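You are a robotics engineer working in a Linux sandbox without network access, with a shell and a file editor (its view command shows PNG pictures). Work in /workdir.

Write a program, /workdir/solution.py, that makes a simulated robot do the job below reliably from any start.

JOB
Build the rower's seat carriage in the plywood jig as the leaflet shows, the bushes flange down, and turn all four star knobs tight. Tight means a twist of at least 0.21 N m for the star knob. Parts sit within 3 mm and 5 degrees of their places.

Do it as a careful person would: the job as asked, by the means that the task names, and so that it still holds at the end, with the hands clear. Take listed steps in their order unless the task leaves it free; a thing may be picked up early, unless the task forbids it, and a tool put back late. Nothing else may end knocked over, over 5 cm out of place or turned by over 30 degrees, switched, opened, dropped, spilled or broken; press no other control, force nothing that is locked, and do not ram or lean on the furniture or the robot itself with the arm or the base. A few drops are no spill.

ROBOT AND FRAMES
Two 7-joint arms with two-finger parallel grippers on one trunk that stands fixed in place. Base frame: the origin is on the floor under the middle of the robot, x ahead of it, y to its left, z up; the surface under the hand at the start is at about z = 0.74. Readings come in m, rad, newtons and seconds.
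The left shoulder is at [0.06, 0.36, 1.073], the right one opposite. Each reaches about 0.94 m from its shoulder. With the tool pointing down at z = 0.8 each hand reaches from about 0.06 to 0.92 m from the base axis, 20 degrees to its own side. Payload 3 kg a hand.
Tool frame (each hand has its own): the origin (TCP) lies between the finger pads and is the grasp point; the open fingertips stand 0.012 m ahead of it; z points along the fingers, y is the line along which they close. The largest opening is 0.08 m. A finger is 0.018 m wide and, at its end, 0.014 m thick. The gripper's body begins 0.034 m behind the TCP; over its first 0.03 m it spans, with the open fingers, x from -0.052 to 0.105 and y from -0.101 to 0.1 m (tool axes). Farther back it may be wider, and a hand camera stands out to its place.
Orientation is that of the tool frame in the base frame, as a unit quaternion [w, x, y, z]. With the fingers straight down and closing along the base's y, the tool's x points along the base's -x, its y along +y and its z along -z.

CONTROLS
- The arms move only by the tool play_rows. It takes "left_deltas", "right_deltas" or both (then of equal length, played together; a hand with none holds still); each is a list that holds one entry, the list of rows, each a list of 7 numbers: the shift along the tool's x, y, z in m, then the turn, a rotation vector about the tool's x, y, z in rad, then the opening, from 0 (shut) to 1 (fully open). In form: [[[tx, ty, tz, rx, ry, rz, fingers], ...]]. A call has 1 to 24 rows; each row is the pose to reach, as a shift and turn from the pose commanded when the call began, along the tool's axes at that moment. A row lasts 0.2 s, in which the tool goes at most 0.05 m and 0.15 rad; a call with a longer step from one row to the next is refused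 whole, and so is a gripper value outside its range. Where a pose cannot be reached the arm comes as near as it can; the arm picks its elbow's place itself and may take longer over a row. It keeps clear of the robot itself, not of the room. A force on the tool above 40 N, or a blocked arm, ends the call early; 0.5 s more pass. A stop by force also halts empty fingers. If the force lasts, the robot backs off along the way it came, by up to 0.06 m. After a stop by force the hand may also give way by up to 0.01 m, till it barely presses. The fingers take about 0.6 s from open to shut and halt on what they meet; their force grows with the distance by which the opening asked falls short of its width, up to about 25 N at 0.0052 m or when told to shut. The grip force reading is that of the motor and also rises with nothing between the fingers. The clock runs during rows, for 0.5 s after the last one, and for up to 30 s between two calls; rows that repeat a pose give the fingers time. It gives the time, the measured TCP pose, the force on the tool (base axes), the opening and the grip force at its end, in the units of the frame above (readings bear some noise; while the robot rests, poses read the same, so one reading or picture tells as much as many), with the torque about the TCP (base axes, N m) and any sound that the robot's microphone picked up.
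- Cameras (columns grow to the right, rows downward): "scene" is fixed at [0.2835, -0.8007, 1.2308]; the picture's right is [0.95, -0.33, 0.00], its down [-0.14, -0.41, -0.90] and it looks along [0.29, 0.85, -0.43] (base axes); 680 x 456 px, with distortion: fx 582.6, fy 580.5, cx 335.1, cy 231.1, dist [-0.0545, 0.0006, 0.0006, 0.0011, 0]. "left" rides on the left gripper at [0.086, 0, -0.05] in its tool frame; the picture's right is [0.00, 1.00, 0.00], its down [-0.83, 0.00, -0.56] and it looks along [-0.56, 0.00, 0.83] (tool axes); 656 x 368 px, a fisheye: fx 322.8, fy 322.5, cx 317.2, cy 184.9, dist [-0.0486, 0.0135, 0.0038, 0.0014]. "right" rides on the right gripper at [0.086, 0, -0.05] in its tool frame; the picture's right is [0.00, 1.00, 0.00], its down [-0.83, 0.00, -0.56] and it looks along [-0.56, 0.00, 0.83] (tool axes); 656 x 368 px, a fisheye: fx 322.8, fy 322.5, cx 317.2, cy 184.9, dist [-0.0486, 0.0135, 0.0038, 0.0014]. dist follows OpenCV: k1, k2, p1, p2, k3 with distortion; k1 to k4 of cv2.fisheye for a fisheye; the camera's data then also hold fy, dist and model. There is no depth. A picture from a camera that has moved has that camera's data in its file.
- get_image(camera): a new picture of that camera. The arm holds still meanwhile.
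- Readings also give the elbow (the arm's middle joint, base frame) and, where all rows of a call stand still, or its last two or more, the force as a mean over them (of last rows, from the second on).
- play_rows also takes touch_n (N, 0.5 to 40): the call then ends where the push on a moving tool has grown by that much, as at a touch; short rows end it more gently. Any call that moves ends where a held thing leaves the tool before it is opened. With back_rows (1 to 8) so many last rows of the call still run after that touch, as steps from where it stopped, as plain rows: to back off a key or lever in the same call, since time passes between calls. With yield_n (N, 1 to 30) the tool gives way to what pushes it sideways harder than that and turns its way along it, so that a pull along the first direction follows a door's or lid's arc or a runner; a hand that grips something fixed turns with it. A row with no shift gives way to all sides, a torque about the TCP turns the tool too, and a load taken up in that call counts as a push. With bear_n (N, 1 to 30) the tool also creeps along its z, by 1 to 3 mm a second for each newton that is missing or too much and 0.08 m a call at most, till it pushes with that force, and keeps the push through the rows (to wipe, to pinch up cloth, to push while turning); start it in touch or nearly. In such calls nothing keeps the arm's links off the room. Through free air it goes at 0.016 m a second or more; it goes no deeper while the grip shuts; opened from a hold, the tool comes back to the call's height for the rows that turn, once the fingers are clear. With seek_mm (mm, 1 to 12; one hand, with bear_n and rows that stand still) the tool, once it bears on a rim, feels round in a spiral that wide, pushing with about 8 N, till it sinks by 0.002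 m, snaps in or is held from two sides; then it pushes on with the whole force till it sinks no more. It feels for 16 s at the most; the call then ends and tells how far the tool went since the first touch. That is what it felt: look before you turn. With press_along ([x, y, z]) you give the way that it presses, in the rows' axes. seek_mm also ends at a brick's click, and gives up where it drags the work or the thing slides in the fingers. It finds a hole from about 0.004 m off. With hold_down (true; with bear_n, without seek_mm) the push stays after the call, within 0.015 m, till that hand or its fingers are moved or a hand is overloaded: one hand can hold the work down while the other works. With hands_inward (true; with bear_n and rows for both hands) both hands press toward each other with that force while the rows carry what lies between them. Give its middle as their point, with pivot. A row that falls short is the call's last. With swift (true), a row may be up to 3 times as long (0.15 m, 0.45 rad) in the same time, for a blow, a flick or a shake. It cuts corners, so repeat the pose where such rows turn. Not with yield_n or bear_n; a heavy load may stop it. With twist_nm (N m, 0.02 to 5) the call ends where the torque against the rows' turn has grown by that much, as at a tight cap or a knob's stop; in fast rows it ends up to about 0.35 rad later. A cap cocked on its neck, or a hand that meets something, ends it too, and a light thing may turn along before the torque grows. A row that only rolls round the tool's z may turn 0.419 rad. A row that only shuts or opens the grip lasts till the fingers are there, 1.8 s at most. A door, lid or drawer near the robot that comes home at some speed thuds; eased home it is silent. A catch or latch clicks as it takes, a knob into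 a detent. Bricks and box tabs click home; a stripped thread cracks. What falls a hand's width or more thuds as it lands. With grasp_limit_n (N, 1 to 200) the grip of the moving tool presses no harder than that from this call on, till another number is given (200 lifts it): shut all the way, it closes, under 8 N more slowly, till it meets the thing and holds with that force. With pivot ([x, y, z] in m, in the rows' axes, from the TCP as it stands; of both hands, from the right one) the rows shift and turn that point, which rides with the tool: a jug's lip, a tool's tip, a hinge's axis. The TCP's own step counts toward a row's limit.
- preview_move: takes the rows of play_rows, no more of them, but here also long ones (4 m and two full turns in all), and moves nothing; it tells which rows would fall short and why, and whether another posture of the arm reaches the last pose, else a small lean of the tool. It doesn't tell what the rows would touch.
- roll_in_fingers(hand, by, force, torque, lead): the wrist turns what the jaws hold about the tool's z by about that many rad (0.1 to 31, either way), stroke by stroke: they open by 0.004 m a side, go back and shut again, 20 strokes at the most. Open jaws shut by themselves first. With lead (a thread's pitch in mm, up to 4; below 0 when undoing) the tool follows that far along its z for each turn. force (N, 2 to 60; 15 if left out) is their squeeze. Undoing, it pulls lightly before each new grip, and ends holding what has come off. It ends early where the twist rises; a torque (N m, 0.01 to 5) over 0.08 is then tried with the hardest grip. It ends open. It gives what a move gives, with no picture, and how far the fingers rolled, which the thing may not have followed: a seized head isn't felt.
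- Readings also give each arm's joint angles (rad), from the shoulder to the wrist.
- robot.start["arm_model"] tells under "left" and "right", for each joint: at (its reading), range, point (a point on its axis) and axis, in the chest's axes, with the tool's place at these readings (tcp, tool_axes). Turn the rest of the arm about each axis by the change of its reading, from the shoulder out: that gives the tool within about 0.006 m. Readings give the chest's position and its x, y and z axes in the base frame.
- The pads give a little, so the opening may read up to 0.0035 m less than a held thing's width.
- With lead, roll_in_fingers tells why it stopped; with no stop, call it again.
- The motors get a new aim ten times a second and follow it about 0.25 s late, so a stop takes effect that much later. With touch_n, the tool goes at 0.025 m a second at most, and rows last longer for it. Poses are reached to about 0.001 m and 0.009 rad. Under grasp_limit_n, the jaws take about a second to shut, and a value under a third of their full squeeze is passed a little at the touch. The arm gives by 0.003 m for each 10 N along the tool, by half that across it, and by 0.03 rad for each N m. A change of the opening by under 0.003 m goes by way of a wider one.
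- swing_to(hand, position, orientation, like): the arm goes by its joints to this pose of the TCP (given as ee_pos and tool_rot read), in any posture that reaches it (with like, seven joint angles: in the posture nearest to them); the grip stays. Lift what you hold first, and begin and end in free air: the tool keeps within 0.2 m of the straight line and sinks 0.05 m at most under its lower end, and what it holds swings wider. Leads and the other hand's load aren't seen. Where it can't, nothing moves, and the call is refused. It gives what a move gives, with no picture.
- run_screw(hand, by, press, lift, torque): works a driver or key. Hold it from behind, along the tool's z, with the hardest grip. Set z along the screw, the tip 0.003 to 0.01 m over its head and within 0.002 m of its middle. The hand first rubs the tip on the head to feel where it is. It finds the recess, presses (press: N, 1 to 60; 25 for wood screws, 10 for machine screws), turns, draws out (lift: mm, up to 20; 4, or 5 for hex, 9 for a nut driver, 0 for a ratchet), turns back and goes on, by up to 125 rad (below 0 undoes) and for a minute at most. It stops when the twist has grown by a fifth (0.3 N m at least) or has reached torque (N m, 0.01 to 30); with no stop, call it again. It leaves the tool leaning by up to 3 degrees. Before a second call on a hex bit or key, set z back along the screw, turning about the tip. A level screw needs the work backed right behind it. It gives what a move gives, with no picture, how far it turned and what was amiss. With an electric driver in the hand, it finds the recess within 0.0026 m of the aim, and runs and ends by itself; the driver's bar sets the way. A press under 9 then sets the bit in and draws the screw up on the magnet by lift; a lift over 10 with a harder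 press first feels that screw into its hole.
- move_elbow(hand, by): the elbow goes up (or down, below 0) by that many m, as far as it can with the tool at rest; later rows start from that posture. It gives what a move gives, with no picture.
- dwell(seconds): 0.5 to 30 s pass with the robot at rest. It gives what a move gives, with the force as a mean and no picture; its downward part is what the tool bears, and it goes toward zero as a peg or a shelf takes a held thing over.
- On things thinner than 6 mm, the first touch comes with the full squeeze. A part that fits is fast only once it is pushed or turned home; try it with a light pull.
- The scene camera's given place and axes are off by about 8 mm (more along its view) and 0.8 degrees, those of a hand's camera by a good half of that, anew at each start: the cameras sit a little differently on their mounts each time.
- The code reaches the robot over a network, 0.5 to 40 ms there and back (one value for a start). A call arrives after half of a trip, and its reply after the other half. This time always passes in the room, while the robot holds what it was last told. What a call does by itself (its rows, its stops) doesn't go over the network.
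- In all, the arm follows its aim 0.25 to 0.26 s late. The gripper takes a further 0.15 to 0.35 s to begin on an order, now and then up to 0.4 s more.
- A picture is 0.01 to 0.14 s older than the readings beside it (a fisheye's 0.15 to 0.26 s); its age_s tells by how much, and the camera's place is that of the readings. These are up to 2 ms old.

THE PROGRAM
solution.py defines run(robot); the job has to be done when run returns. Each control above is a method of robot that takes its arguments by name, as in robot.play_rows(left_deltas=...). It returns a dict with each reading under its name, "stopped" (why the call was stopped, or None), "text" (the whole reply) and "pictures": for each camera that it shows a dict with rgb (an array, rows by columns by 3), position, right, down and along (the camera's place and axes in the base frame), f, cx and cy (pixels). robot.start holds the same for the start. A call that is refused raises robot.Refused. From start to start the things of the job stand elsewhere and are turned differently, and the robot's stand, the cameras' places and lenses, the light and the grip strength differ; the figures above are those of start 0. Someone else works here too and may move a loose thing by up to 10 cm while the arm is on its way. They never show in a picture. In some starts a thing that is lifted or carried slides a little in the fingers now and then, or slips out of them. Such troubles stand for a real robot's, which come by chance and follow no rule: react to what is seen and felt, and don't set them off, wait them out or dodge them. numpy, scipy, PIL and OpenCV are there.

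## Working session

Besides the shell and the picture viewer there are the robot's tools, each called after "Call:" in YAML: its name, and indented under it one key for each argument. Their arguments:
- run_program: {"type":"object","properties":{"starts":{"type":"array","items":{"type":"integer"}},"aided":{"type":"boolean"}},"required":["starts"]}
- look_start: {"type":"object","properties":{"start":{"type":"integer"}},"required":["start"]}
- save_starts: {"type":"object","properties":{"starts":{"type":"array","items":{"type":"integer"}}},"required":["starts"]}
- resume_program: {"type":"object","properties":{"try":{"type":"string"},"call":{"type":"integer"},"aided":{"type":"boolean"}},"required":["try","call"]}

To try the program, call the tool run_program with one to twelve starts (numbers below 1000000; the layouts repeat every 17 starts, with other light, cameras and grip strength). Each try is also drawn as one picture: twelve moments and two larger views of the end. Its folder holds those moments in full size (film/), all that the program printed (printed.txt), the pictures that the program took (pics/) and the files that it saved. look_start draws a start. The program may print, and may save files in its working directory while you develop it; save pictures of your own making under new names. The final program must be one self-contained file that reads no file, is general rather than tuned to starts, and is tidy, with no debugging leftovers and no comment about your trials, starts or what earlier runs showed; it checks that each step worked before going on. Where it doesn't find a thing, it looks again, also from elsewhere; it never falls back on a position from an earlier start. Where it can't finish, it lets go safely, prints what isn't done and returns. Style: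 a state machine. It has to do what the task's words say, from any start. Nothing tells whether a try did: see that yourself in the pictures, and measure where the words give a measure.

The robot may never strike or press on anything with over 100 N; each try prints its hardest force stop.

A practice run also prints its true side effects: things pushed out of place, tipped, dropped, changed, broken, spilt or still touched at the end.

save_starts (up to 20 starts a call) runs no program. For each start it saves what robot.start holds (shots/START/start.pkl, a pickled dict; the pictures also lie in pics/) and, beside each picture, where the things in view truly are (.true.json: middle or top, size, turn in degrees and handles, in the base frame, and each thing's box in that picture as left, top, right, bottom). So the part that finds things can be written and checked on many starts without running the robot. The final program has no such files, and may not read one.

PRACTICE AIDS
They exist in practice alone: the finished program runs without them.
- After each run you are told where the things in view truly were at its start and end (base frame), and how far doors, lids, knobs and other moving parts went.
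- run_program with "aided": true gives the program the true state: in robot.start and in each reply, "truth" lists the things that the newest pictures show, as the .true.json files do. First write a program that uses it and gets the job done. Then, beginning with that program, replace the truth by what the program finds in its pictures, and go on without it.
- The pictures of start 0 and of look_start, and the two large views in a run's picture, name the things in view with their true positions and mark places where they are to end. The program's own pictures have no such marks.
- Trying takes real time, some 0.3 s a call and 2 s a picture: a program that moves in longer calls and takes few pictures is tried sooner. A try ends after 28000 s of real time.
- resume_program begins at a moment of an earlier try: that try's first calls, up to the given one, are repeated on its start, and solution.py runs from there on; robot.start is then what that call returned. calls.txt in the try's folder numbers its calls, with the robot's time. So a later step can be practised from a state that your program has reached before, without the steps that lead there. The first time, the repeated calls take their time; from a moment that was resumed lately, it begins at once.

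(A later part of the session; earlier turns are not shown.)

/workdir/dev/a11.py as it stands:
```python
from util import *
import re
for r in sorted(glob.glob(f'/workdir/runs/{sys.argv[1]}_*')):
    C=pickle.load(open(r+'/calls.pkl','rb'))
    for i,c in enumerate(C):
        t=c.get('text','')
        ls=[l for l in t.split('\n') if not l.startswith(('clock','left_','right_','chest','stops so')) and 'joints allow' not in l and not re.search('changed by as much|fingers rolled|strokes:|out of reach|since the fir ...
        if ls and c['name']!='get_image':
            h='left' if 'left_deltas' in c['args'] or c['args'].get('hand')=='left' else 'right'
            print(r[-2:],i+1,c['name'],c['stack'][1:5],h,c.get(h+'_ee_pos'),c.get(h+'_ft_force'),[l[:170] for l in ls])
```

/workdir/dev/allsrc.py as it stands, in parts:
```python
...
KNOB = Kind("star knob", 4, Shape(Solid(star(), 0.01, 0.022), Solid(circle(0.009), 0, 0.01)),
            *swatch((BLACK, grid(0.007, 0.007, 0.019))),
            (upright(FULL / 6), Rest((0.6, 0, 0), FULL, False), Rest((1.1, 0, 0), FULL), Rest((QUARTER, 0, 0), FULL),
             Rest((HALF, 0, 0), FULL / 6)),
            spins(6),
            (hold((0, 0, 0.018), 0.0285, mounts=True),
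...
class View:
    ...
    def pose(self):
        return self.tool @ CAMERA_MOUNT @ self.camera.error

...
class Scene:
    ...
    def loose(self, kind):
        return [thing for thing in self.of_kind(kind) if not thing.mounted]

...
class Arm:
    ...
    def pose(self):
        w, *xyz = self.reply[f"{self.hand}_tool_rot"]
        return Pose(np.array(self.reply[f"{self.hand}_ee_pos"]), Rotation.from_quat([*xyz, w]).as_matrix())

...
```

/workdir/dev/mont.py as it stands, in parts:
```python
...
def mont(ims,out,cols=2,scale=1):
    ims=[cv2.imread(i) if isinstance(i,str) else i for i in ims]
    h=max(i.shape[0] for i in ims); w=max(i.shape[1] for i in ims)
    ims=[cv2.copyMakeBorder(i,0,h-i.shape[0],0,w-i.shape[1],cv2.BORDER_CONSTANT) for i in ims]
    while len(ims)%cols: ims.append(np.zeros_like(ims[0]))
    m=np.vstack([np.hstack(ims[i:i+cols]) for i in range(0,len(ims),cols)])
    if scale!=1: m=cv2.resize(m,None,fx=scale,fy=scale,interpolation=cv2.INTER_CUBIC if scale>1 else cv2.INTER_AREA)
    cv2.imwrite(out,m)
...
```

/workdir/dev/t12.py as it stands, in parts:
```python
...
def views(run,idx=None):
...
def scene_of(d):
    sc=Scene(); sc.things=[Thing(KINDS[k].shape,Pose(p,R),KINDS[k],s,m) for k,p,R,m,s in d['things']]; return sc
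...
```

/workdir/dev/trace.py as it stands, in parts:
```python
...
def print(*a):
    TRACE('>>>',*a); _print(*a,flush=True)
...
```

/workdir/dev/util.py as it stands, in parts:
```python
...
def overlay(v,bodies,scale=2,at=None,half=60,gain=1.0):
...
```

```bash
cd /workdir; python3 dev/a11.py 016 | cut -c1-250 | head -30; grep -B9 -A7 "doesn't sit" runs/016_start50/trace.txt | cut -c1-230;  grep -B7 -A7 "out of reach" runs/016_start58/trace.txt | cut -c1-230
```

```text
47 676 play_rows ['_move2', 'travel', 'carry', 'attempt'] left [0.6069, 0.1966, 0.8899] [1.1, 0.9, -0.4] ['heard: thud']
50 465 play_rows ['_move2', 'travel', 'carry', 'attempt'] right [0.6194, -0.1006, 0.8875] [-0.6, 0.2, 0.1] ['heard: thud']
50 1095 roll_in_fingers ['roll', 'tighten', 'attempt', 'run'] left [0.6185, -0.0015, 0.8357] [0.0, -0.2, -1.1] ['stopped: it turns too hard, or the strokes slip, at about 0.28 N m']
51 259 play_rows ['play', 'move', '_move2', 'travel'] left [0.6193, 0.0035, 0.8898] [0.5, 0.2, 0.8] ['heard: thud']
51 712 play_rows ['_move2', 'travel', 'carry', 'attempt'] right [0.595, -0.0633, 0.8614] [-0.7, 0.4, 0.5] ['heard: thud']
51 871 play_rows ['play', 'move', '_move2', 'travel'] left [0.6167, 0.1055, 0.8657] [0.6, 2.0, 0.0] ['heard: thud']
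52 635 play_rows ['play', 'move', '_move2', 'travel'] left [0.5327, 0.2488, 0.8901] [1.0, -0.9, -0.2] ['heard: thud']
52 1039 roll_in_fingers ['roll', 'tighten', 'attempt', 'run'] left [0.6344, 0.0248, 0.839] [-0.7, 0.6, 0.6] ['stopped: it turns too hard, or the strokes slip, at about 0.29 N m']
54 539 play_rows ['_move2', 'travel', 'carry', 'attempt'] left [0.6997, 0.0506, 0.8903] [0.0, 0.2, 0.6] ['heard: thud']
54 841 play_rows ['_move2', 'travel', 'carry', 'attempt'] left [0.6352, 0.161, 0.8902] [0.4, 0.6, -0.1] ['heard: thud']
56 1131 roll_in_fingers ['roll', 'tighten', 'attempt', 'run'] left [0.6339, 0.0252, 0.8374] [0.8, 0.5, 0.7] ['stopped: it turns too hard, or the strokes slip, at about 0.28 N m']
57 352 play_rows ['_move2', 'travel', 'carry', 'attempt'] right [0.6012, -0.1559, 0.8912] [0.8, 0.7, 0.9] ['heard: thud']
58 553 play_rows ['_move2', 'travel', 'carry', 'attempt'] right [0.6846, -0.1486, 0.8738] [-0.2, 0.1, 0.4] ['heard: thud']
58 763 play_rows ['_move2', 'travel', 'carry', 'attempt'] right [0.5986, 0.0125, 0.8901] [-0.5, -0.5, 0.6] ['heard: thud']
58 946 play_rows ['_move2', 'travel', 'carry', 'attempt'] right [0.5872, -0.1317, 0.8551] [0.0, 0.4, 0.5] ['heard: thud']
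[2022 v206 c1104]   now 0.137 [ 0.361  0.613  0.239  1.744 -0.185  0.81  -2.339] [ 0.618 -0.002  0.871] 1.97e+03
[2027 v208 c1110] approach star knob [0.523 0.35  0.751] 0.356 0.37 0.416
[2027 v208 c1110] >>> The star knob is no longer where it was.
[2032 v210 c1116] approach star knob [0.522 0.349 0.75 ] 0.403 0.481 0.324
[2037 v210 c1126] grasp left (1.37 [-0.196 -0.1    0.   ]) margin 0.012 False [ 0.386 -0.    -0.221] 0.0309
[2044 v211 c1133] load [ 0.     0.    -0.301] 0.213
[2049 v211 c1140] felt [-0.   0.4  6.4]
[2073 v211 c1141] off [-14.6   1.7  -6.3] {'bear_n': 6, 'seek_mm': 4, 'press_along': [-7.3986578725089885e-06, -1.3855297093318304e-05, 0.9999999998766453]}
[2073 v211 c1141] sought [-14.6   2.1   0.1] False
[2073 v211 c1141] >>> In mount: the knob doesn't sit on its stud.
[2075 v211 c1142] off [-1.3  0.2 -4.5] {'touch_n': 10}
[2077 v212 c1144] load [ 0.     0.    -0.508] 0.407
[2077 v212 c1144] set down star knob [ 0.46 -0.    0.76] (-0.785 [ 0. -0.  0.])
[2080 v212 c1146] touched [-2.373  1.573  0.506]
[2098 v220 c1173] off [-1.481 -2.591  2.675] {}
[2100 v221 c1176] off [-1.1 -2.   3.7] {}
[2102 v222 c1179] off [ 0.1 -3.5  2.7] {}
[1042 v120 c621] approach small roller [ 0.671 -0.221  0.754] 0.844 0.887 0.802
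[1049 v120 c631] grasp right (2.25 [ 0.204  0.165 -0.   ]) margin 0.012 False [-0.326  0.     0.273] 0.0269
[1052 v121 c634] load [-0.    -0.     0.448] 0.398
[1053 v121 c634] set down small roller [0.418 0.161 0.786] (2.75 [-0.501 -1.209  0.   ])
[1053 v121 c634] elbow -0.307 [-0.241  0.799  0.431  1.735 -0.124  0.808 -2.061] [ 0.685 -0.238  0.786] 860
[1054 v121 c635]   now -0.241 [-0.162  0.777  0.344  1.737 -0.031  0.803 -2.119] [ 0.685 -0.238  0.786] 862
[1058 v121 c637] touched [ 1.14   0.797 -0.4  ]
[1060 v121 c639] >>> In set_down: the right arm stopped on its way: out of reach.
[1079 v128 c663] elbow 0.232 [ 0.056  0.75  -0.337  1.162  0.173  1.504 -0.258] [ 0.747 -0.479  0.991] 903
[1079 v128 c664]   now 0.232 [ 0.056  0.75  -0.337  1.162  0.173  1.504 -0.258] [ 0.747 -0.479  0.991] 904
[1105 v139 c698] follow jig [-0.476 -0.075 -0.   ] 0.557 [0.694] [0.687]
[1106 v139 c698] slot small roller [ 0.089 -0.153  0.243] 0.203
[1119 v139 c698] survey 18 (leaflet [1.    0.048 0.873] 0.818) missing ['plate rest']
[1128 v141 c704] approach small roller [0.421 0.161 0.764] 0.876 0.888 0.865
[1135 v141 c720] grasp left (-0.0447 [ 0. -0.  0.]) margin 0.012 False [-0.587 -0.     0.603] 0.0275
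```

```bash
cd /workdir; for s in 50 52 56; do grep -B2 -A4 "too hard" runs/016_start$s/trace.txt | cut -c1-330; echo; done; cd dev; python3 - <<'E'
from t12 import *
L,vs=views('016_start50',range(206,212)); ims=[]
for i in (206,207,208,209):
    v=vs[i]; T=[t for t in L[i]['truth'] if t['name']=='star knob' and t['centre'][2]<0.8]; print(T)
    sc=scene_of(L[min(i+2-i%2,209)]); ks=sc.loose(KNOB); print([(k.middle,k.pose.R[:,2]) for k in ks])
    ims+=[overlay(v,[],3,np.array([0.522,0.35,0.751]),60,1.8),overlay(v,ks,3,np.array([0.522,0.35,0.751]),60,1.8)]
mont(ims,'m.png',4)
E
```

```text
[1859 v205 c1093] sought [-0.3  0.8  6.5] False
[1916 v205 c1094] roll [-0.4  0.3  4.2] ['fingers rolled: 19.024', 'strokes: 7']
[1976 v205 c1095] roll [-0.239 -0.093 -0.526] ['fingers rolled: 15.01', 'strokes: 7', 'stopped: it turns too hard, or the strokes slip, at about 0.28 N m']
[2014 v205 c1096] roll [-0.639 -0.293  0.474] ['fingers rolled: 1.745', 'strokes: 5', 'stopped: the twist at the wrist rose to the torque asked for']
[2018 v205 c1098] proof stopped in row 3 (left hand): the torque grew by the amount asked; the commanded pose is now the measured one [-0.3, 0.09, -0.01] 0.031
[2022 v206 c1103] inspect star knob [-0.027 -0.082 -0.519] 0.844
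[2022 v206 c1103] elbow 0.378 [ 0.044  0.702  0.609  1.73  -0.499  0.874 -2.154] [ 0.618 -0.001  0.871] 1.97e+03

[1924 v187 c1037] sought [-0.1  0.1  6.4] True
[1977 v187 c1038] roll [-0.8  0.2  3.5] ['fingers rolled: 19.024', 'strokes: 7']
[2036 v187 c1039] roll [-0.88  -0.203  2.396] ['fingers rolled: 15.01', 'strokes: 7', 'stopped: it turns too hard, or the strokes slip, at about 0.29 N m']
[2057 v187 c1040] roll [-0.88  -0.403  2.396] ['fingers rolled: 0.332', 'strokes: 2', 'stopped: the twist at the wrist rose to the torque asked for']
[2060 v187 c1042] proof stopped in row 3 (left hand): the torque grew by the amount asked; the commanded pose is now the measured one [-0.03, 0.31, -0.1] 0.0307
[2064 v188 c1047] inspect star knob [-0.316 -0.194 -0.729] 0.813
[2070 v190 c1053] approach star knob [0.543 0.541 0.754] 0.804 0.729 0.879

[2128 v198 c1129] sought [-0.  -0.   7.2] True
[2182 v198 c1130] roll [-0.6 -0.5  3.6] ['fingers rolled: 19.024', 'strokes: 7']
[2241 v198 c1131] roll [-1.109 -0.137  1.992] ['fingers rolled: 15.01', 'strokes: 7', 'stopped: it turns too hard, or the strokes slip, at about 0.28 N m']
[2263 v198 c1132] roll [-0.809 -0.337  1.892] ['fingers rolled: 1.03', 'strokes: 3', 'stopped: the twist at the wrist rose to the torque asked for']
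[2267 v198 c1134] proof stopped in row 3 (left hand): the torque grew by the amount asked; the commanded pose is now the measured one [-0.05, 0.08, -0.01] 0.0305
[2271 v199 c1139] inspect star knob [-0.288 -0.216 -0.055] 0.844
[2275 v201 c1145] approach star knob [0.53  0.441 0.751] 0.799 0.795 0.802

[{'name': 'star knob', 'centre': [0.523, 0.347, 0.753], 'size': [0.032, 0.029, 0.022], 'yaw': -29.0, 'tilt': 57, 'foot_top_z': [0.729, 0.777]}]
[(array([0.5213, 0.3497, 0.7515]), array([-0.0351,  0.2074,  0.9776]))]
[{'name': 'star knob', 'centre': [0.523, 0.347, 0.753], 'size': [0.032, 0.029, 0.022], 'yaw': -29.0, 'tilt': 57, 'foot_top_z': [0.729, 0.777]}]
[(array([0.5213, 0.3497, 0.7515]), array([-0.0351,  0.2074,  0.9776]))]
[{'name': 'star knob', 'centre': [0.523, 0.347, 0.753], 'size': [0.032, 0.029, 0.022], 'yaw': -29.0, 'tilt': 57, 'foot_top_z': [0.729, 0.777]}]
[(array([0.5213, 0.3497, 0.7515]), array([-0.0351,  0.2074,  0.9776]))]
[{'name': 'star knob', 'centre': [0.523, 0.347, 0.753], 'size': [0.032, 0.029, 0.022], 'yaw': -29.0, 'tilt': 57, 'foot_top_z': [0.729, 0.777]}]
[(array([0.5213, 0.3497, 0.7515]), array([-0.0351,  0.2074,  0.9776]))]
```

View /workdir/dev/m.png

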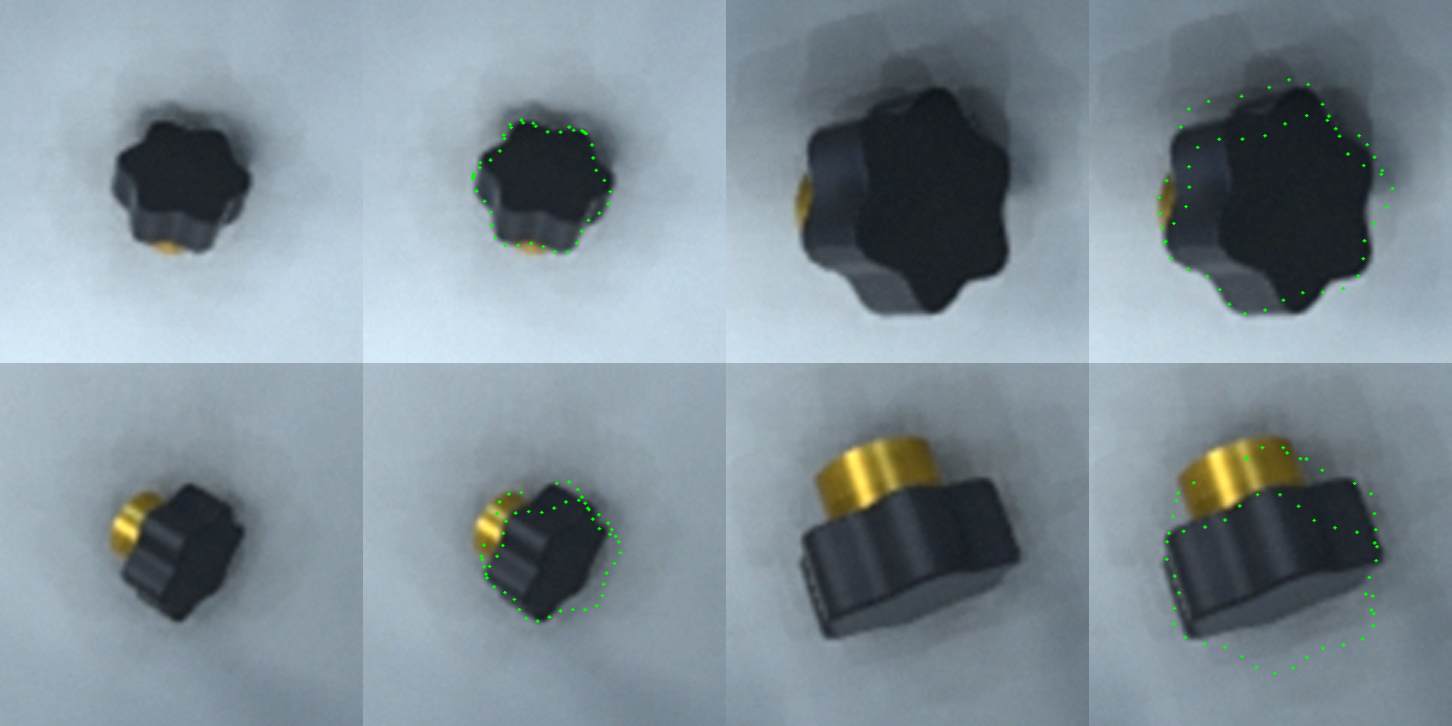

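```bash
cd /workdir; wc -l src/*.py; cat src/m0*.py src/m1*.py src/m2*.py
```

```text
   27 src/m0_head.py
  225 src/m1_geometry.py
  253 src/m2_things.py
  238 src/m3_vision.py
  218 src/m4_scene.py
  228 src/m5_arm.py
  291 src/m6_plan.py
  390 src/m7_job.py
 1870 total
"""Builds the rower's seat carriage in its jig.

The hand cameras are calibrated on the jig, and every thing on the table is found by matching
the edges of its model in several pictures. A state machine then takes the parts in the
leaflet's order: it picks each one, sets it up again first if it lies badly, mounts it and
checks the result. Lengths are in metres and angles in radians, in the robot's base frame.
"""
from dataclasses import dataclass, field
from enum import Enum
from functools import cached_property, lru_cache
from itertools import chain, islice, product

import cv2
import numpy as np
from scipy.spatial.transform import Rotation

TABLE_Z = 0.74
WIDEST = 0.08
HANDS = ("left", "right")
SIDE = {"left": 1, "right": -1}
X, Y, Z = np.eye(3)
FULL, HALF, QUARTER = 2 * np.pi, np.pi, np.pi / 2
DOWN = np.diag([-1.0, 1.0, -1.0])


class Trouble(Exception):
    """A step did not work; the state machine decides how to go on."""
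# ---------------------------------------------------------------------------------------------
# Geometry

def turn(vector):
    """The rotation matrix of a rotation vector."""
    return cv2.Rodrigues(np.asarray(vector, float))[0]


def turn_vector(matrix):
    return Rotation.from_matrix(matrix).as_rotvec()


def unit(vectors):
    return vectors / (np.linalg.norm(vectors, axis=-1, keepdims=True) + 1e-12)


def wrap(angle, middle=0.0):
    return (angle - middle + np.pi) % (2 * np.pi) - np.pi + middle


def swing(a, b):
    """The shortest rotation vector that takes the direction a to b."""
    axis = np.cross(a, b) + 1e-8 * Y
    return unit(axis) * np.arctan2(np.linalg.norm(axis), np.dot(a, b))


def angle_between(a, b):
    return np.arccos(np.clip(np.dot(a, b), -1, 1))


@dataclass(frozen=True, eq=False)
class Pose:
    p: np.ndarray
    R: np.ndarray = field(default_factory=lambda: np.eye(3))

    def __matmul__(self, other):
        return Pose(self.apply(other.p), self.R @ other.R)

    def inverse(self):
        return Pose(-self.R.T @ self.p, self.R.T)

    def apply(self, points):
        return points @ self.R.T + self.p

    def local(self, points):
        return (points - self.p) @ self.R

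    def moved(self, shift):
        return Pose(self.p + shift, self.R)

    def turned(self, vector, about):
        rotation = turn(vector)
        return Pose(about + rotation @ (self.p - about), rotation @ self.R)

    def spun(self, angle):
        """The pose turned about its own z."""
        return Pose(self.p, self.R @ turn(angle * Z))

    def squared(self):
        """The pose with its axes rid of rounding errors."""
        return Pose(self.p, turn(turn_vector(self.R)))

    def backed(self, distance):
        """The pose drawn back along its own z."""
        return self.moved(-distance * self.R[:, 2])


def tool_down(yaw=0.0, pitch=0.0):
    """A tool orientation with the fingers down; a positive pitch raises the camera's side."""
    return turn(yaw * Z) @ turn(pitch * Y) @ DOWN


def circle(radius, x=0.0, y=0.0, corners=40):
    angles = np.arange(corners) * 2 * np.pi / corners
    return np.column_stack([x + radius * np.cos(angles), y + radius * np.sin(angles)])


def rectangle(x0, x1, y0, y1):
    return np.array([[x0, y0], [x1, y0], [x1, y1], [x0, y1]])


def rounded(outline, radius):
    """A convex outline with its corners rounded."""
    points = []
    for before, corner, after in zip(np.roll(outline, 1, 0), outline, np.roll(outline, -1, 0)):
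        a, b = unit(before - corner), unit(after - corner)
        half = angle_between(a, b) / 2
        centre = corner + unit(a + b) * radius / np.sin(half)
        angles = np.arctan2(a[0], -a[1]) + np.linspace(0, np.pi - 2 * half, 5)
        points += list(centre + radius * np.column_stack([np.cos(angles), np.sin(angles)]))
    return np.array(points)


def walk(outline, spacing):
    """Evenly spread points on an anticlockwise outline, with their outward normals."""
    sides = np.roll(outline, -1, 0) - outline
    lengths = np.linalg.norm(sides, axis=1)
    ends = np.cumsum(lengths)
    count = max(10, int(ends[-1] / spacing))
    way = (np.arange(count) + 0.5) * ends[-1] / count
    side = np.searchsorted(ends, way)
    along = unit(sides)[side]
    points = outline[side] + along * (way - ends[side] + lengths[side])[:, None]
    return np.pad(points, ((0, 0), (0, 1))), np.cross(np.pad(along, ((0, 0), (0, 1))), Z)


class Solid:
    """A prism along z over an outline, with bevelled rims and through holes if given.

    Its edges are rows of point, tangent, the normals of the two faces that meet there, and the
    weight that the edge has when both faces are in view. Distances and shadows use its hull.
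    """

    def __init__(self, outline, z0, z1, bevel=0.0, holes=(), spacing=0.003):
        self.z0, self.z1 = z0, z1
        hull = cv2.convexHull(outline.astype(np.float32))[:, 0].astype(float)
        sides = unit(np.roll(hull, -1, 0) - hull)
        self.normals = sides[::1 + len(hull) // 21, ::-1] * [1, -1]
        self.offsets = (hull @ self.normals.T).max(0)
        self.corners = np.array([[*point, z] for point in outline[::1 + len(outline) // 21]
                                 for z in (z0, z1)])
        rows = []
        points, out = walk(outline, spacing)
        for z, up in ((z0, -Z), (z1, Z)):
            along = np.cross(Z, out)
            if bevel:
                slope = unit(out + up)
                rows.append((points + z * Z - bevel * out, along, up, slope, 0.5))
                rows.append((points + z * Z - bevel * up, along, slope, out, 0.0))
            else:
                rows.append((points + z * Z, along, up, out, 0.5))
            for hole in holes:
                rim, across = walk(hole, min(spacing, 0.003))
                rows.append((rim + z * Z, np.cross(Z, across), up, up, 1.0))
        faces = np.cross(np.pad(unit(np.roll(outline, -1, 0) - outline), ((0, 0), (0, 1))), Z)
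        before = np.roll(faces, 1, 0)
        sharp = 0.5 * ((faces * before).sum(1, keepdims=True) < 0.5)
        count = int((z1 - z0) / spacing)
        for z in z0 + (np.arange(count) + 0.5) * (z1 - z0) / max(count, 1):
            rows.append((np.pad(outline, ((0, 0), (0, 1))) + z * Z, Z, before, faces, sharp))
        self.edges = np.vstack([
            np.hstack([np.broadcast_to(part, (len(row[0]), 3 if i < 4 else 1))
                       for i, part in enumerate(row)]) for row in rows])

    def distance(self, points):
        side = (points[:, :2] @ self.normals.T - self.offsets).max(1)
        end = np.maximum(self.z0 - points[:, 2], points[:, 2] - self.z1)
        return (np.hypot(np.maximum(side, 0), np.maximum(end, 0))
                + np.minimum(np.maximum(side, end), 0))

    def hides(self, points, eye, shrink):
        """Which of the points the solid, made smaller all round, hides from the eye."""
        rays = eye - points
        slope = np.hstack([rays[:, :2] @ self.normals.T, rays[:, 2:], -rays[:, 2:]]) + 1e-12
        room = np.hstack([self.offsets - points[:, :2] @ self.normals.T,
                          self.z1 - points[:, 2:], points[:, 2:] - self.z0]) - shrink
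        way = room / slope
        enter = np.where(slope < 0, way, 0).max(1, initial=0)
        return enter < np.where(slope > 0, way, 1).min(1, initial=1)


class Shape:
    """A rigid body made of solids."""

    def __init__(self, *solids, marks=()):
        self.solids = solids
        self.corners = np.vstack([solid.corners for solid in solids])
        self.middle = (self.corners.min(0) + self.corners.max(0)) / 2
        self.radius = np.linalg.norm(self.corners - self.middle, axis=1).max()
        self.edges = np.vstack([solid.edges for solid in solids] + list(marks))
        cells = np.unique(np.round(self.edges[:, :3] / 0.005), axis=0, return_index=True)[1]
        cores = [solid.corners.mean(0) for solid in solids]
        self.points = np.vstack([self.corners, self.edges[cells, :3], cores])

    def distance(self, points):
        return np.min([solid.distance(points) for solid in self.solids], axis=0)

    def hides(self, points, eye, shrink):
        return np.any([solid.hides(points, eye, shrink) for solid in self.solids], axis=0)

    def edges_seen(self, eye):
        """Points, tangents and weights of the edges that show from the eye."""
        rays = eye - self.edges[:, :3]
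        one = np.einsum("ij,ij->i", rays, self.edges[:, 6:9]) > 0
        other = np.einsum("ij,ij->i", rays, self.edges[:, 9:12]) > 0
        weights = (one != other) + (one & other) * self.edges[:, 12]
        shown = np.flatnonzero(weights)
        if len(self.solids) > 1:
            shown = shown[~self.hides(self.edges[shown, :3], eye, 0.0006)]
        return self.edges[shown, :3], self.edges[shown, 3:6], weights[shown]


@dataclass(eq=False)
class Body:
    """A shape at a pose."""
    shape: Shape
    pose: Pose

    @property
    def middle(self):
        return self.pose.apply(self.shape.middle)

    @property
    def bottom(self):
        return (self.shape.corners @ self.pose.R[2]).min() + self.pose.p[2]

    def distance(self, points):
        return self.shape.distance(self.pose.local(points))

    def strays(self, pose):
        """How far the body's farthest corner would go if it took another pose."""
        return np.linalg.norm(pose.apply(self.shape.corners) - self.pose.apply(self.shape.corners), axis=1).max()

    def gap(self, other, enough=0.03):
        """The distance to another body; beyond what is enough, just that."""
        gap = enough
        for a, b in ((self, other), (other, self)):
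            if b.distance(a.middle[None])[0] > a.shape.radius + enough:
                return enough
        for a, b in ((self, other), (other, self)):
            points = a.pose.apply(a.shape.points)
            points = points[np.linalg.norm(points - b.middle, axis=1) < b.shape.radius + enough]
            if len(points):
                gap = min(gap, b.distance(points).min())
        return gap
# ---------------------------------------------------------------------------------------------
# The things of the job. A frame's origin is in the middle of the underside, with z up; the
# plates' x points to their wide side.

PLATE_OUTLINE = rounded(np.array([[-0.06, -0.07], [0.008, -0.105], [0.06, -0.105], [0.06, 0.105],
                                  [0.008, 0.105], [-0.06, 0.07]]), 0.006)
WIDE_STUDS = ((0.028, 0.075), (0.028, -0.075))
NARROW_STUDS = ((-0.038, 0.048), (-0.038, -0.048))
STUDS = WIDE_STUDS + NARROW_STUDS
DOWELS = ((0.044, 0.026), (0.044, -0.026))
PLATE_TOP, STUD_TOP, DOWEL_TOP = 0.022, 0.0855, 0.037
BUSH_HEIGHT, FLANGE, COVER_THICKNESS = 0.052, 0.002, 0.004
THREAD_PITCH = 0.00125


def star():
    angles = np.arange(48) * np.pi / 24
    radii = 0.0144 + 0.0016 * np.cos(6 * angles)
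    return np.column_stack([radii * np.cos(angles), radii * np.sin(angles)])


def jig_shape():
    stops = [(0.061, 0.077, 0.056, 0.095), (-0.077, -0.061, 0.025, 0.062),
             (0.014, 0.052, 0.106, 0.122)]
    screws = [circle(0.004, 0.0007 + 0.072 * a, 0.116 * b) for a, b in product((-1, 1), repeat=2)]
    return Shape(
        Solid(rectangle(-0.083, 0.084, -0.127, 0.127), 0, 0.012, holes=screws, spacing=0.007),
        Solid(PLATE_OUTLINE, 0.012, PLATE_TOP, spacing=0.005),
        *[Solid(rectangle(x0, x1, *sorted((side * y0, side * y1))), 0.012, PLATE_TOP, spacing=0.008)
          for x0, x1, y0, y1 in stops for side in (-1, 1)],
        *[Solid(circle(0.004, *at, corners=16), PLATE_TOP, STUD_TOP, spacing=0.007) for at in STUDS],
        *[Solid(circle(0.003, *at, corners=8), PLATE_TOP, DOWEL_TOP, spacing=0.02) for at in DOWELS])


LEAFLET_FACE = Pose(np.array([-0.089, 0, 0]), np.array([[0, 0.505, -0.863], [0, 0.863, 0.505], [1, 0, 0]]))


def on_leaflet(*points):
    return LEAFLET_FACE.apply(np.pad(points, ((0, 0), (0, 1)), constant_values=0.001))


def leaflet_shape():
    """The leaflet on its stand, with two of the outlines that are printed on it."""
    marks = []
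    for outline in (rectangle(0, 0.205, 0.007, 0.096),
                    np.array([[0.062, 0.012], [0.145, 0.012], [0.164, 0.05], [0.164, 0.081],
                              [0.042, 0.081], [0.042, 0.05]])):
        points, out = walk(outline, 0.006)
        marks.append(np.hstack([LEAFLET_FACE.apply(points), np.cross(Z, out) @ LEAFLET_FACE.R.T,
                                np.tile(np.r_[LEAFLET_FACE.R[:, 2], LEAFLET_FACE.R[:, 2], 1], (len(out), 1))]))
    return Shape(Solid(np.array([[-0.089, 0], [0.104, 0], [0.066, 0.265]]), -0.214, 0.214, spacing=0.012),
                 marks=marks)


@lru_cache(maxsize=None)
def hand_shape(opening_mm):
    """Fingers, gripper body and camera in the tool's frame."""
    half = opening_mm / 2000
    fingers = [Solid(rectangle(-width, width, *sorted((side * half, side * (half + depth)))), z0, z1)
               for side in (-1, 1)
               for width, depth, z0, z1 in ((0.009, 0.015, -0.006, 0.012), (0.011, 0.026, -0.036, -0.006))]
    return Shape(*fingers,
                 Solid(rectangle(-0.02, 0.02, -0.101, 0.101), -0.05, -0.034, spacing=0.008),
                 Solid(rectangle(-0.033, 0.033, -0.101, 0.101), -0.11, -0.05, spacing=0.008),
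                 Solid(rectangle(-0.052, 0.105, -0.023, 0.023), -0.10, -0.044, spacing=0.006))


@dataclass(frozen=True)
class Rest:
    """A way to lie: a turn from upright, the yaw after which it repeats, and whether it needs no prop."""
    tip: tuple
    period: float
    flat: bool = True


@dataclass(frozen=True, eq=False)
class Hold:
    """A place for the fingers: the tool's pose on the part, and the part's width there."""
    tool: Pose
    width: float
    mounts: bool


@dataclass(frozen=True, eq=False)
class Kind:
    """A sort of thing: its shape, the paints at some of its points and the ways it can lie.

    A part also has the turns that leave it as it is, its holds, and the directions that may
    point up when it is put down, the best first.
    """
    name: str
    count: int
    shape: Shape
    swatch: np.ndarray
    paints: np.ndarray
    rests: tuple
    symmetries: tuple = ()
    holds: tuple = ()
    stands: tuple = (Z,)

    @property
    def large(self):
        return self.shape.radius > 0.045

    def resting(self, rest, yaw, spot):
        """The pose in a rest, with the swatch's first point over a spot on the support."""
        R = turn(yaw * Z) @ turn(rest.tip)
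        offset = -(R @ self.swatch[0])
        offset[2] = -(self.shape.corners @ R[2]).min()
        return Pose(spot + offset, R)


RED, BLUE, BLACK, WOOD, PALE, GREY, NEAR_EDGE, BARE = 1 << np.arange(8)


def swatch(*patches):
    """Points and paints from patches, each a paint and its points."""
    return (np.vstack([points for _, points in patches]),
            np.concatenate([np.full(len(points), paint) for paint, points in patches]))


def grid(half_x, half_y, z):
    return np.array([[a * half_x, b * half_y, z] for a, b in product((0, -1, 1), repeat=2)])


def on_axis(*heights):
    return np.outer(heights, Z)


def upright(period):
    return Rest((0, 0, 0), period)


def spins(count, height=None):
    """Equal turns about z; with a height, also each of them with the part upside down."""
    turns = [Pose(np.zeros(3), turn(FULL * i / count * Z)) for i in range(count)]
    return tuple(turns + ([Pose(height * Z, turn(HALF * Y)) @ spin for spin in turns] if height else []))


def hold(point, width, yaw=0.0, roll=0.0, mounts=False):
    return Hold(Pose(np.array(point), turn(roll * X) @ tool_down(yaw)), width, mounts)


def roller(name, radius, *patches):
    return Kind(name, 2, Shape(Solid(circle(radius), 0, 0.0488, bevel=0.0012, holes=[circle(0.0075)])),
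                *swatch(*patches), (upright(0), Rest((0, QUARTER, 0), FULL)),
                spins(24, 0.0488),
                (hold((0, 0, 0.037), 2 * radius, mounts=True), *[hold((0, 0, z), 2 * radius) for z in (0.045, 0.0244)],
                 hold((radius - 0.008, 0, 0.0244), 0.0488, roll=-QUARTER)),
                (Z, X))


JIG = Kind("jig", 1, jig_shape(),
           *swatch((BLACK, grid(0.045, 0.06, PLATE_TOP)), (WOOD, grid(0.072, 0.11, 0.012)[[4, 5, 7, 8]])),
           (upright(FULL),))
LEAFLET = Kind("leaflet", 1, leaflet_shape(),
               *swatch((RED, on_leaflet((-0.095, 0.026), (-0.138, 0.038))),
                       (BLACK, on_leaflet((0.103, 0.048), (0.059, 0.063), (0.075, 0.024))),
                       (PALE, on_leaflet((-0.02, 0.03), (0.02, 0.03)))),
               (Rest((QUARTER, 0, 0), FULL),))
PEG_BOARD = Kind("peg board", 1,
                 Shape(Solid(rectangle(-0.06, 0.06, -0.125, 0.125), 0, 0.009, spacing=0.008),
                       *[Solid(circle(0.004, 0.0333, y, 8), 0.009, 0.024, spacing=0.005)
                         for y in (-0.09, -0.03, 0.03, 0.09)]),
                 *swatch((WOOD, grid(0.052, 0.117, 0.009))), (upright(FULL),))
PLATE_REST = Kind("plate rest", 1,
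                  Shape(Solid(rectangle(-0.04, 0.04, -0.026, 0.026), 0, 0.004, spacing=0.005),
                        *[Solid(rectangle(-0.05, 0.05, y, y + 0.01), 0, 0.012, spacing=0.005)
                          for y in (-0.036, 0.026)]),
                  *swatch((WOOD, grid(0.035, 0.03, 0.008))), (upright(HALF),))
BUSH = Kind("bush", 4,
            Shape(Solid(circle(0.007), 0, BUSH_HEIGHT, holes=[circle(0.0045)]), Solid(circle(0.011), 0, FLANGE)),
            *swatch((GREY | NEAR_EDGE, on_axis(0.044, 0.048, 0.038)), (NEAR_EDGE, on_axis(0.002))),
            (upright(0), Rest((0, QUARTER + 0.08, 0), FULL), Rest((0, HALF, 0), 0)),
            spins(24),
            (hold((0, 0, 0.04), 0.014, mounts=True), *[hold((0, 0, z), 0.014) for z in (0.048, 0.031, 0.022, 0.014)],
             hold((0.007, 0, 0.026), BUSH_HEIGHT, roll=-QUARTER)),
            (Z, unit(X - 0.08 * Z), unit(-X - 0.08 * Z)))
LARGE_ROLLER = roller("large roller", 0.022, (GREY | NEAR_EDGE, on_axis(0.04)), (PALE, on_axis(0.01, 0.02)))
SMALL_ROLLER = roller("small roller", 0.014, (RED, on_axis(0.025, 0.015, 0.005)))
BLOCK = Kind("seat block", 1,
             Shape(Solid(rectangle(-0.011, 0.011, -0.04, 0.04), 0, 0.051,
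                         holes=[circle(0.0035, 0, y) for _, y in DOWELS], spacing=0.004)),
             *swatch((BLUE, grid(0.005, 0.034, 0.025))),
             (upright(HALF), Rest((0, QUARTER, 0), HALF), Rest((QUARTER, 0, 0), HALF), Rest((0, 0.8, 0), FULL, False)),
             spins(2, 0.051),
             (hold((0, 0, 0.039), 0.022, QUARTER, mounts=True), hold((0, 0.026, 0.039), 0.022, QUARTER),
              hold((0, -0.026, 0.039), 0.022, QUARTER),
              *[hold((x, y, 0.0255), 0.051, roll=-QUARTER) for x, y in ((0, 0.026), (0.011, 0), (0.011, 0.02), (0.011, -0.02))]),
             (Z, Y, -Y, X, -X))
COVER = Kind("cover plate", 1,
             Shape(Solid(PLATE_OUTLINE, 0, COVER_THICKNESS, holes=[circle(0.0047, *at) for at in STUDS],
                         spacing=0.007),
                   Solid(rounded(rectangle(-0.0065, 0.0115, -0.024, 0.024), 0.003), COVER_THICKNESS, 0.022,
                         spacing=0.004)),
             *swatch((BLACK | NEAR_EDGE, grid(0.004, 0.02, 0.02) + 0.0025 * X),
                     (GREY, grid(0.04, 0.06, COVER_THICKNESS)[1:])),
             (upright(FULL), *[Rest((x, y, 0), FULL, False) for x, y in circle(0.4, corners=8)]), spins(1),
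             (*[hold((0.0025, 0, 0.0185), 0.018, yaw, mounts=True) for yaw in (QUARTER, -QUARTER)],
              *[hold((0.0025, 0, 0.0215), 0.018, yaw) for yaw in (QUARTER, -QUARTER)],
              *[hold((0.0025, 0, 0.0215), 0.048, yaw) for yaw in (0, HALF)]))
KNOB = Kind("star knob", 4, Shape(Solid(star(), 0.01, 0.022), Solid(circle(0.009), 0, 0.01)),
            *swatch((BLACK, grid(0.007, 0.007, 0.019))),
            (upright(FULL / 6), Rest((0.6, 0, 0), FULL, False), Rest((1.1, 0, 0), FULL), Rest((QUARTER, 0, 0), FULL),
             Rest((HALF, 0, 0), FULL / 6)),
            spins(6),
            (hold((0, 0, 0.018), 0.0285, mounts=True),
             *[hold((0, 0, z), 0.031, FULL * i / 24, roll) for z, roll in ((0.017, 0), (0.01, HALF)) for i in (5, 6, 7)]),
            (Z, *[turn(side * tip * X) @ Z for tip in (0.25, 1.1, QUARTER, 1.8) for side in (1, -1)]))
FIXTURES = (JIG, LEAFLET, PEG_BOARD, PLATE_REST)
PARTS = (COVER, BLOCK, SMALL_ROLLER, LARGE_ROLLER, KNOB, BUSH)
ROUND = (SMALL_ROLLER, LARGE_ROLLER, BUSH)


@dataclass(eq=False)
class Thing(Body):
    """A thing on the table, as last seen. The jig and the parts built into it count as mounted."""
    kind: Kind = None
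    score: float = 0.0
    mounted: bool = False

    @classmethod
    def of(cls, kind, pose):
        return cls(kind.shape, pose, kind)

    @property
    def anchor(self):
        return self.pose.apply(self.kind.swatch[0])


@dataclass(eq=False)
class Slot:
    """A part's place on the jig, and how far above it the part first meets a stud or dowel."""
    kind: Kind
    place: np.ndarray
    entry: float
    part: Thing = None
    tight: bool = False

    @property
    def done(self):
        return self.part is not None and (self.tight or self.kind is not KNOB)


def leaflet_steps():
    """The slots, step by step in the leaflet's order."""
    steps = ((BUSH, STUDS, PLATE_TOP, STUD_TOP),
             (LARGE_ROLLER, WIDE_STUDS, PLATE_TOP + FLANGE, STUD_TOP),
             (SMALL_ROLLER, NARROW_STUDS, PLATE_TOP + FLANGE, STUD_TOP),
             (BLOCK, [np.mean(DOWELS, axis=0)], PLATE_TOP, DOWEL_TOP),
             (COVER, [(0, 0)], PLATE_TOP + BUSH_HEIGHT, STUD_TOP),
             (KNOB, STUDS, PLATE_TOP + BUSH_HEIGHT + COVER_THICKNESS, STUD_TOP))
    return [Slot(kind, np.array([*at, seat]), top - seat) for kind, places, seat, top in steps for at in places]
```

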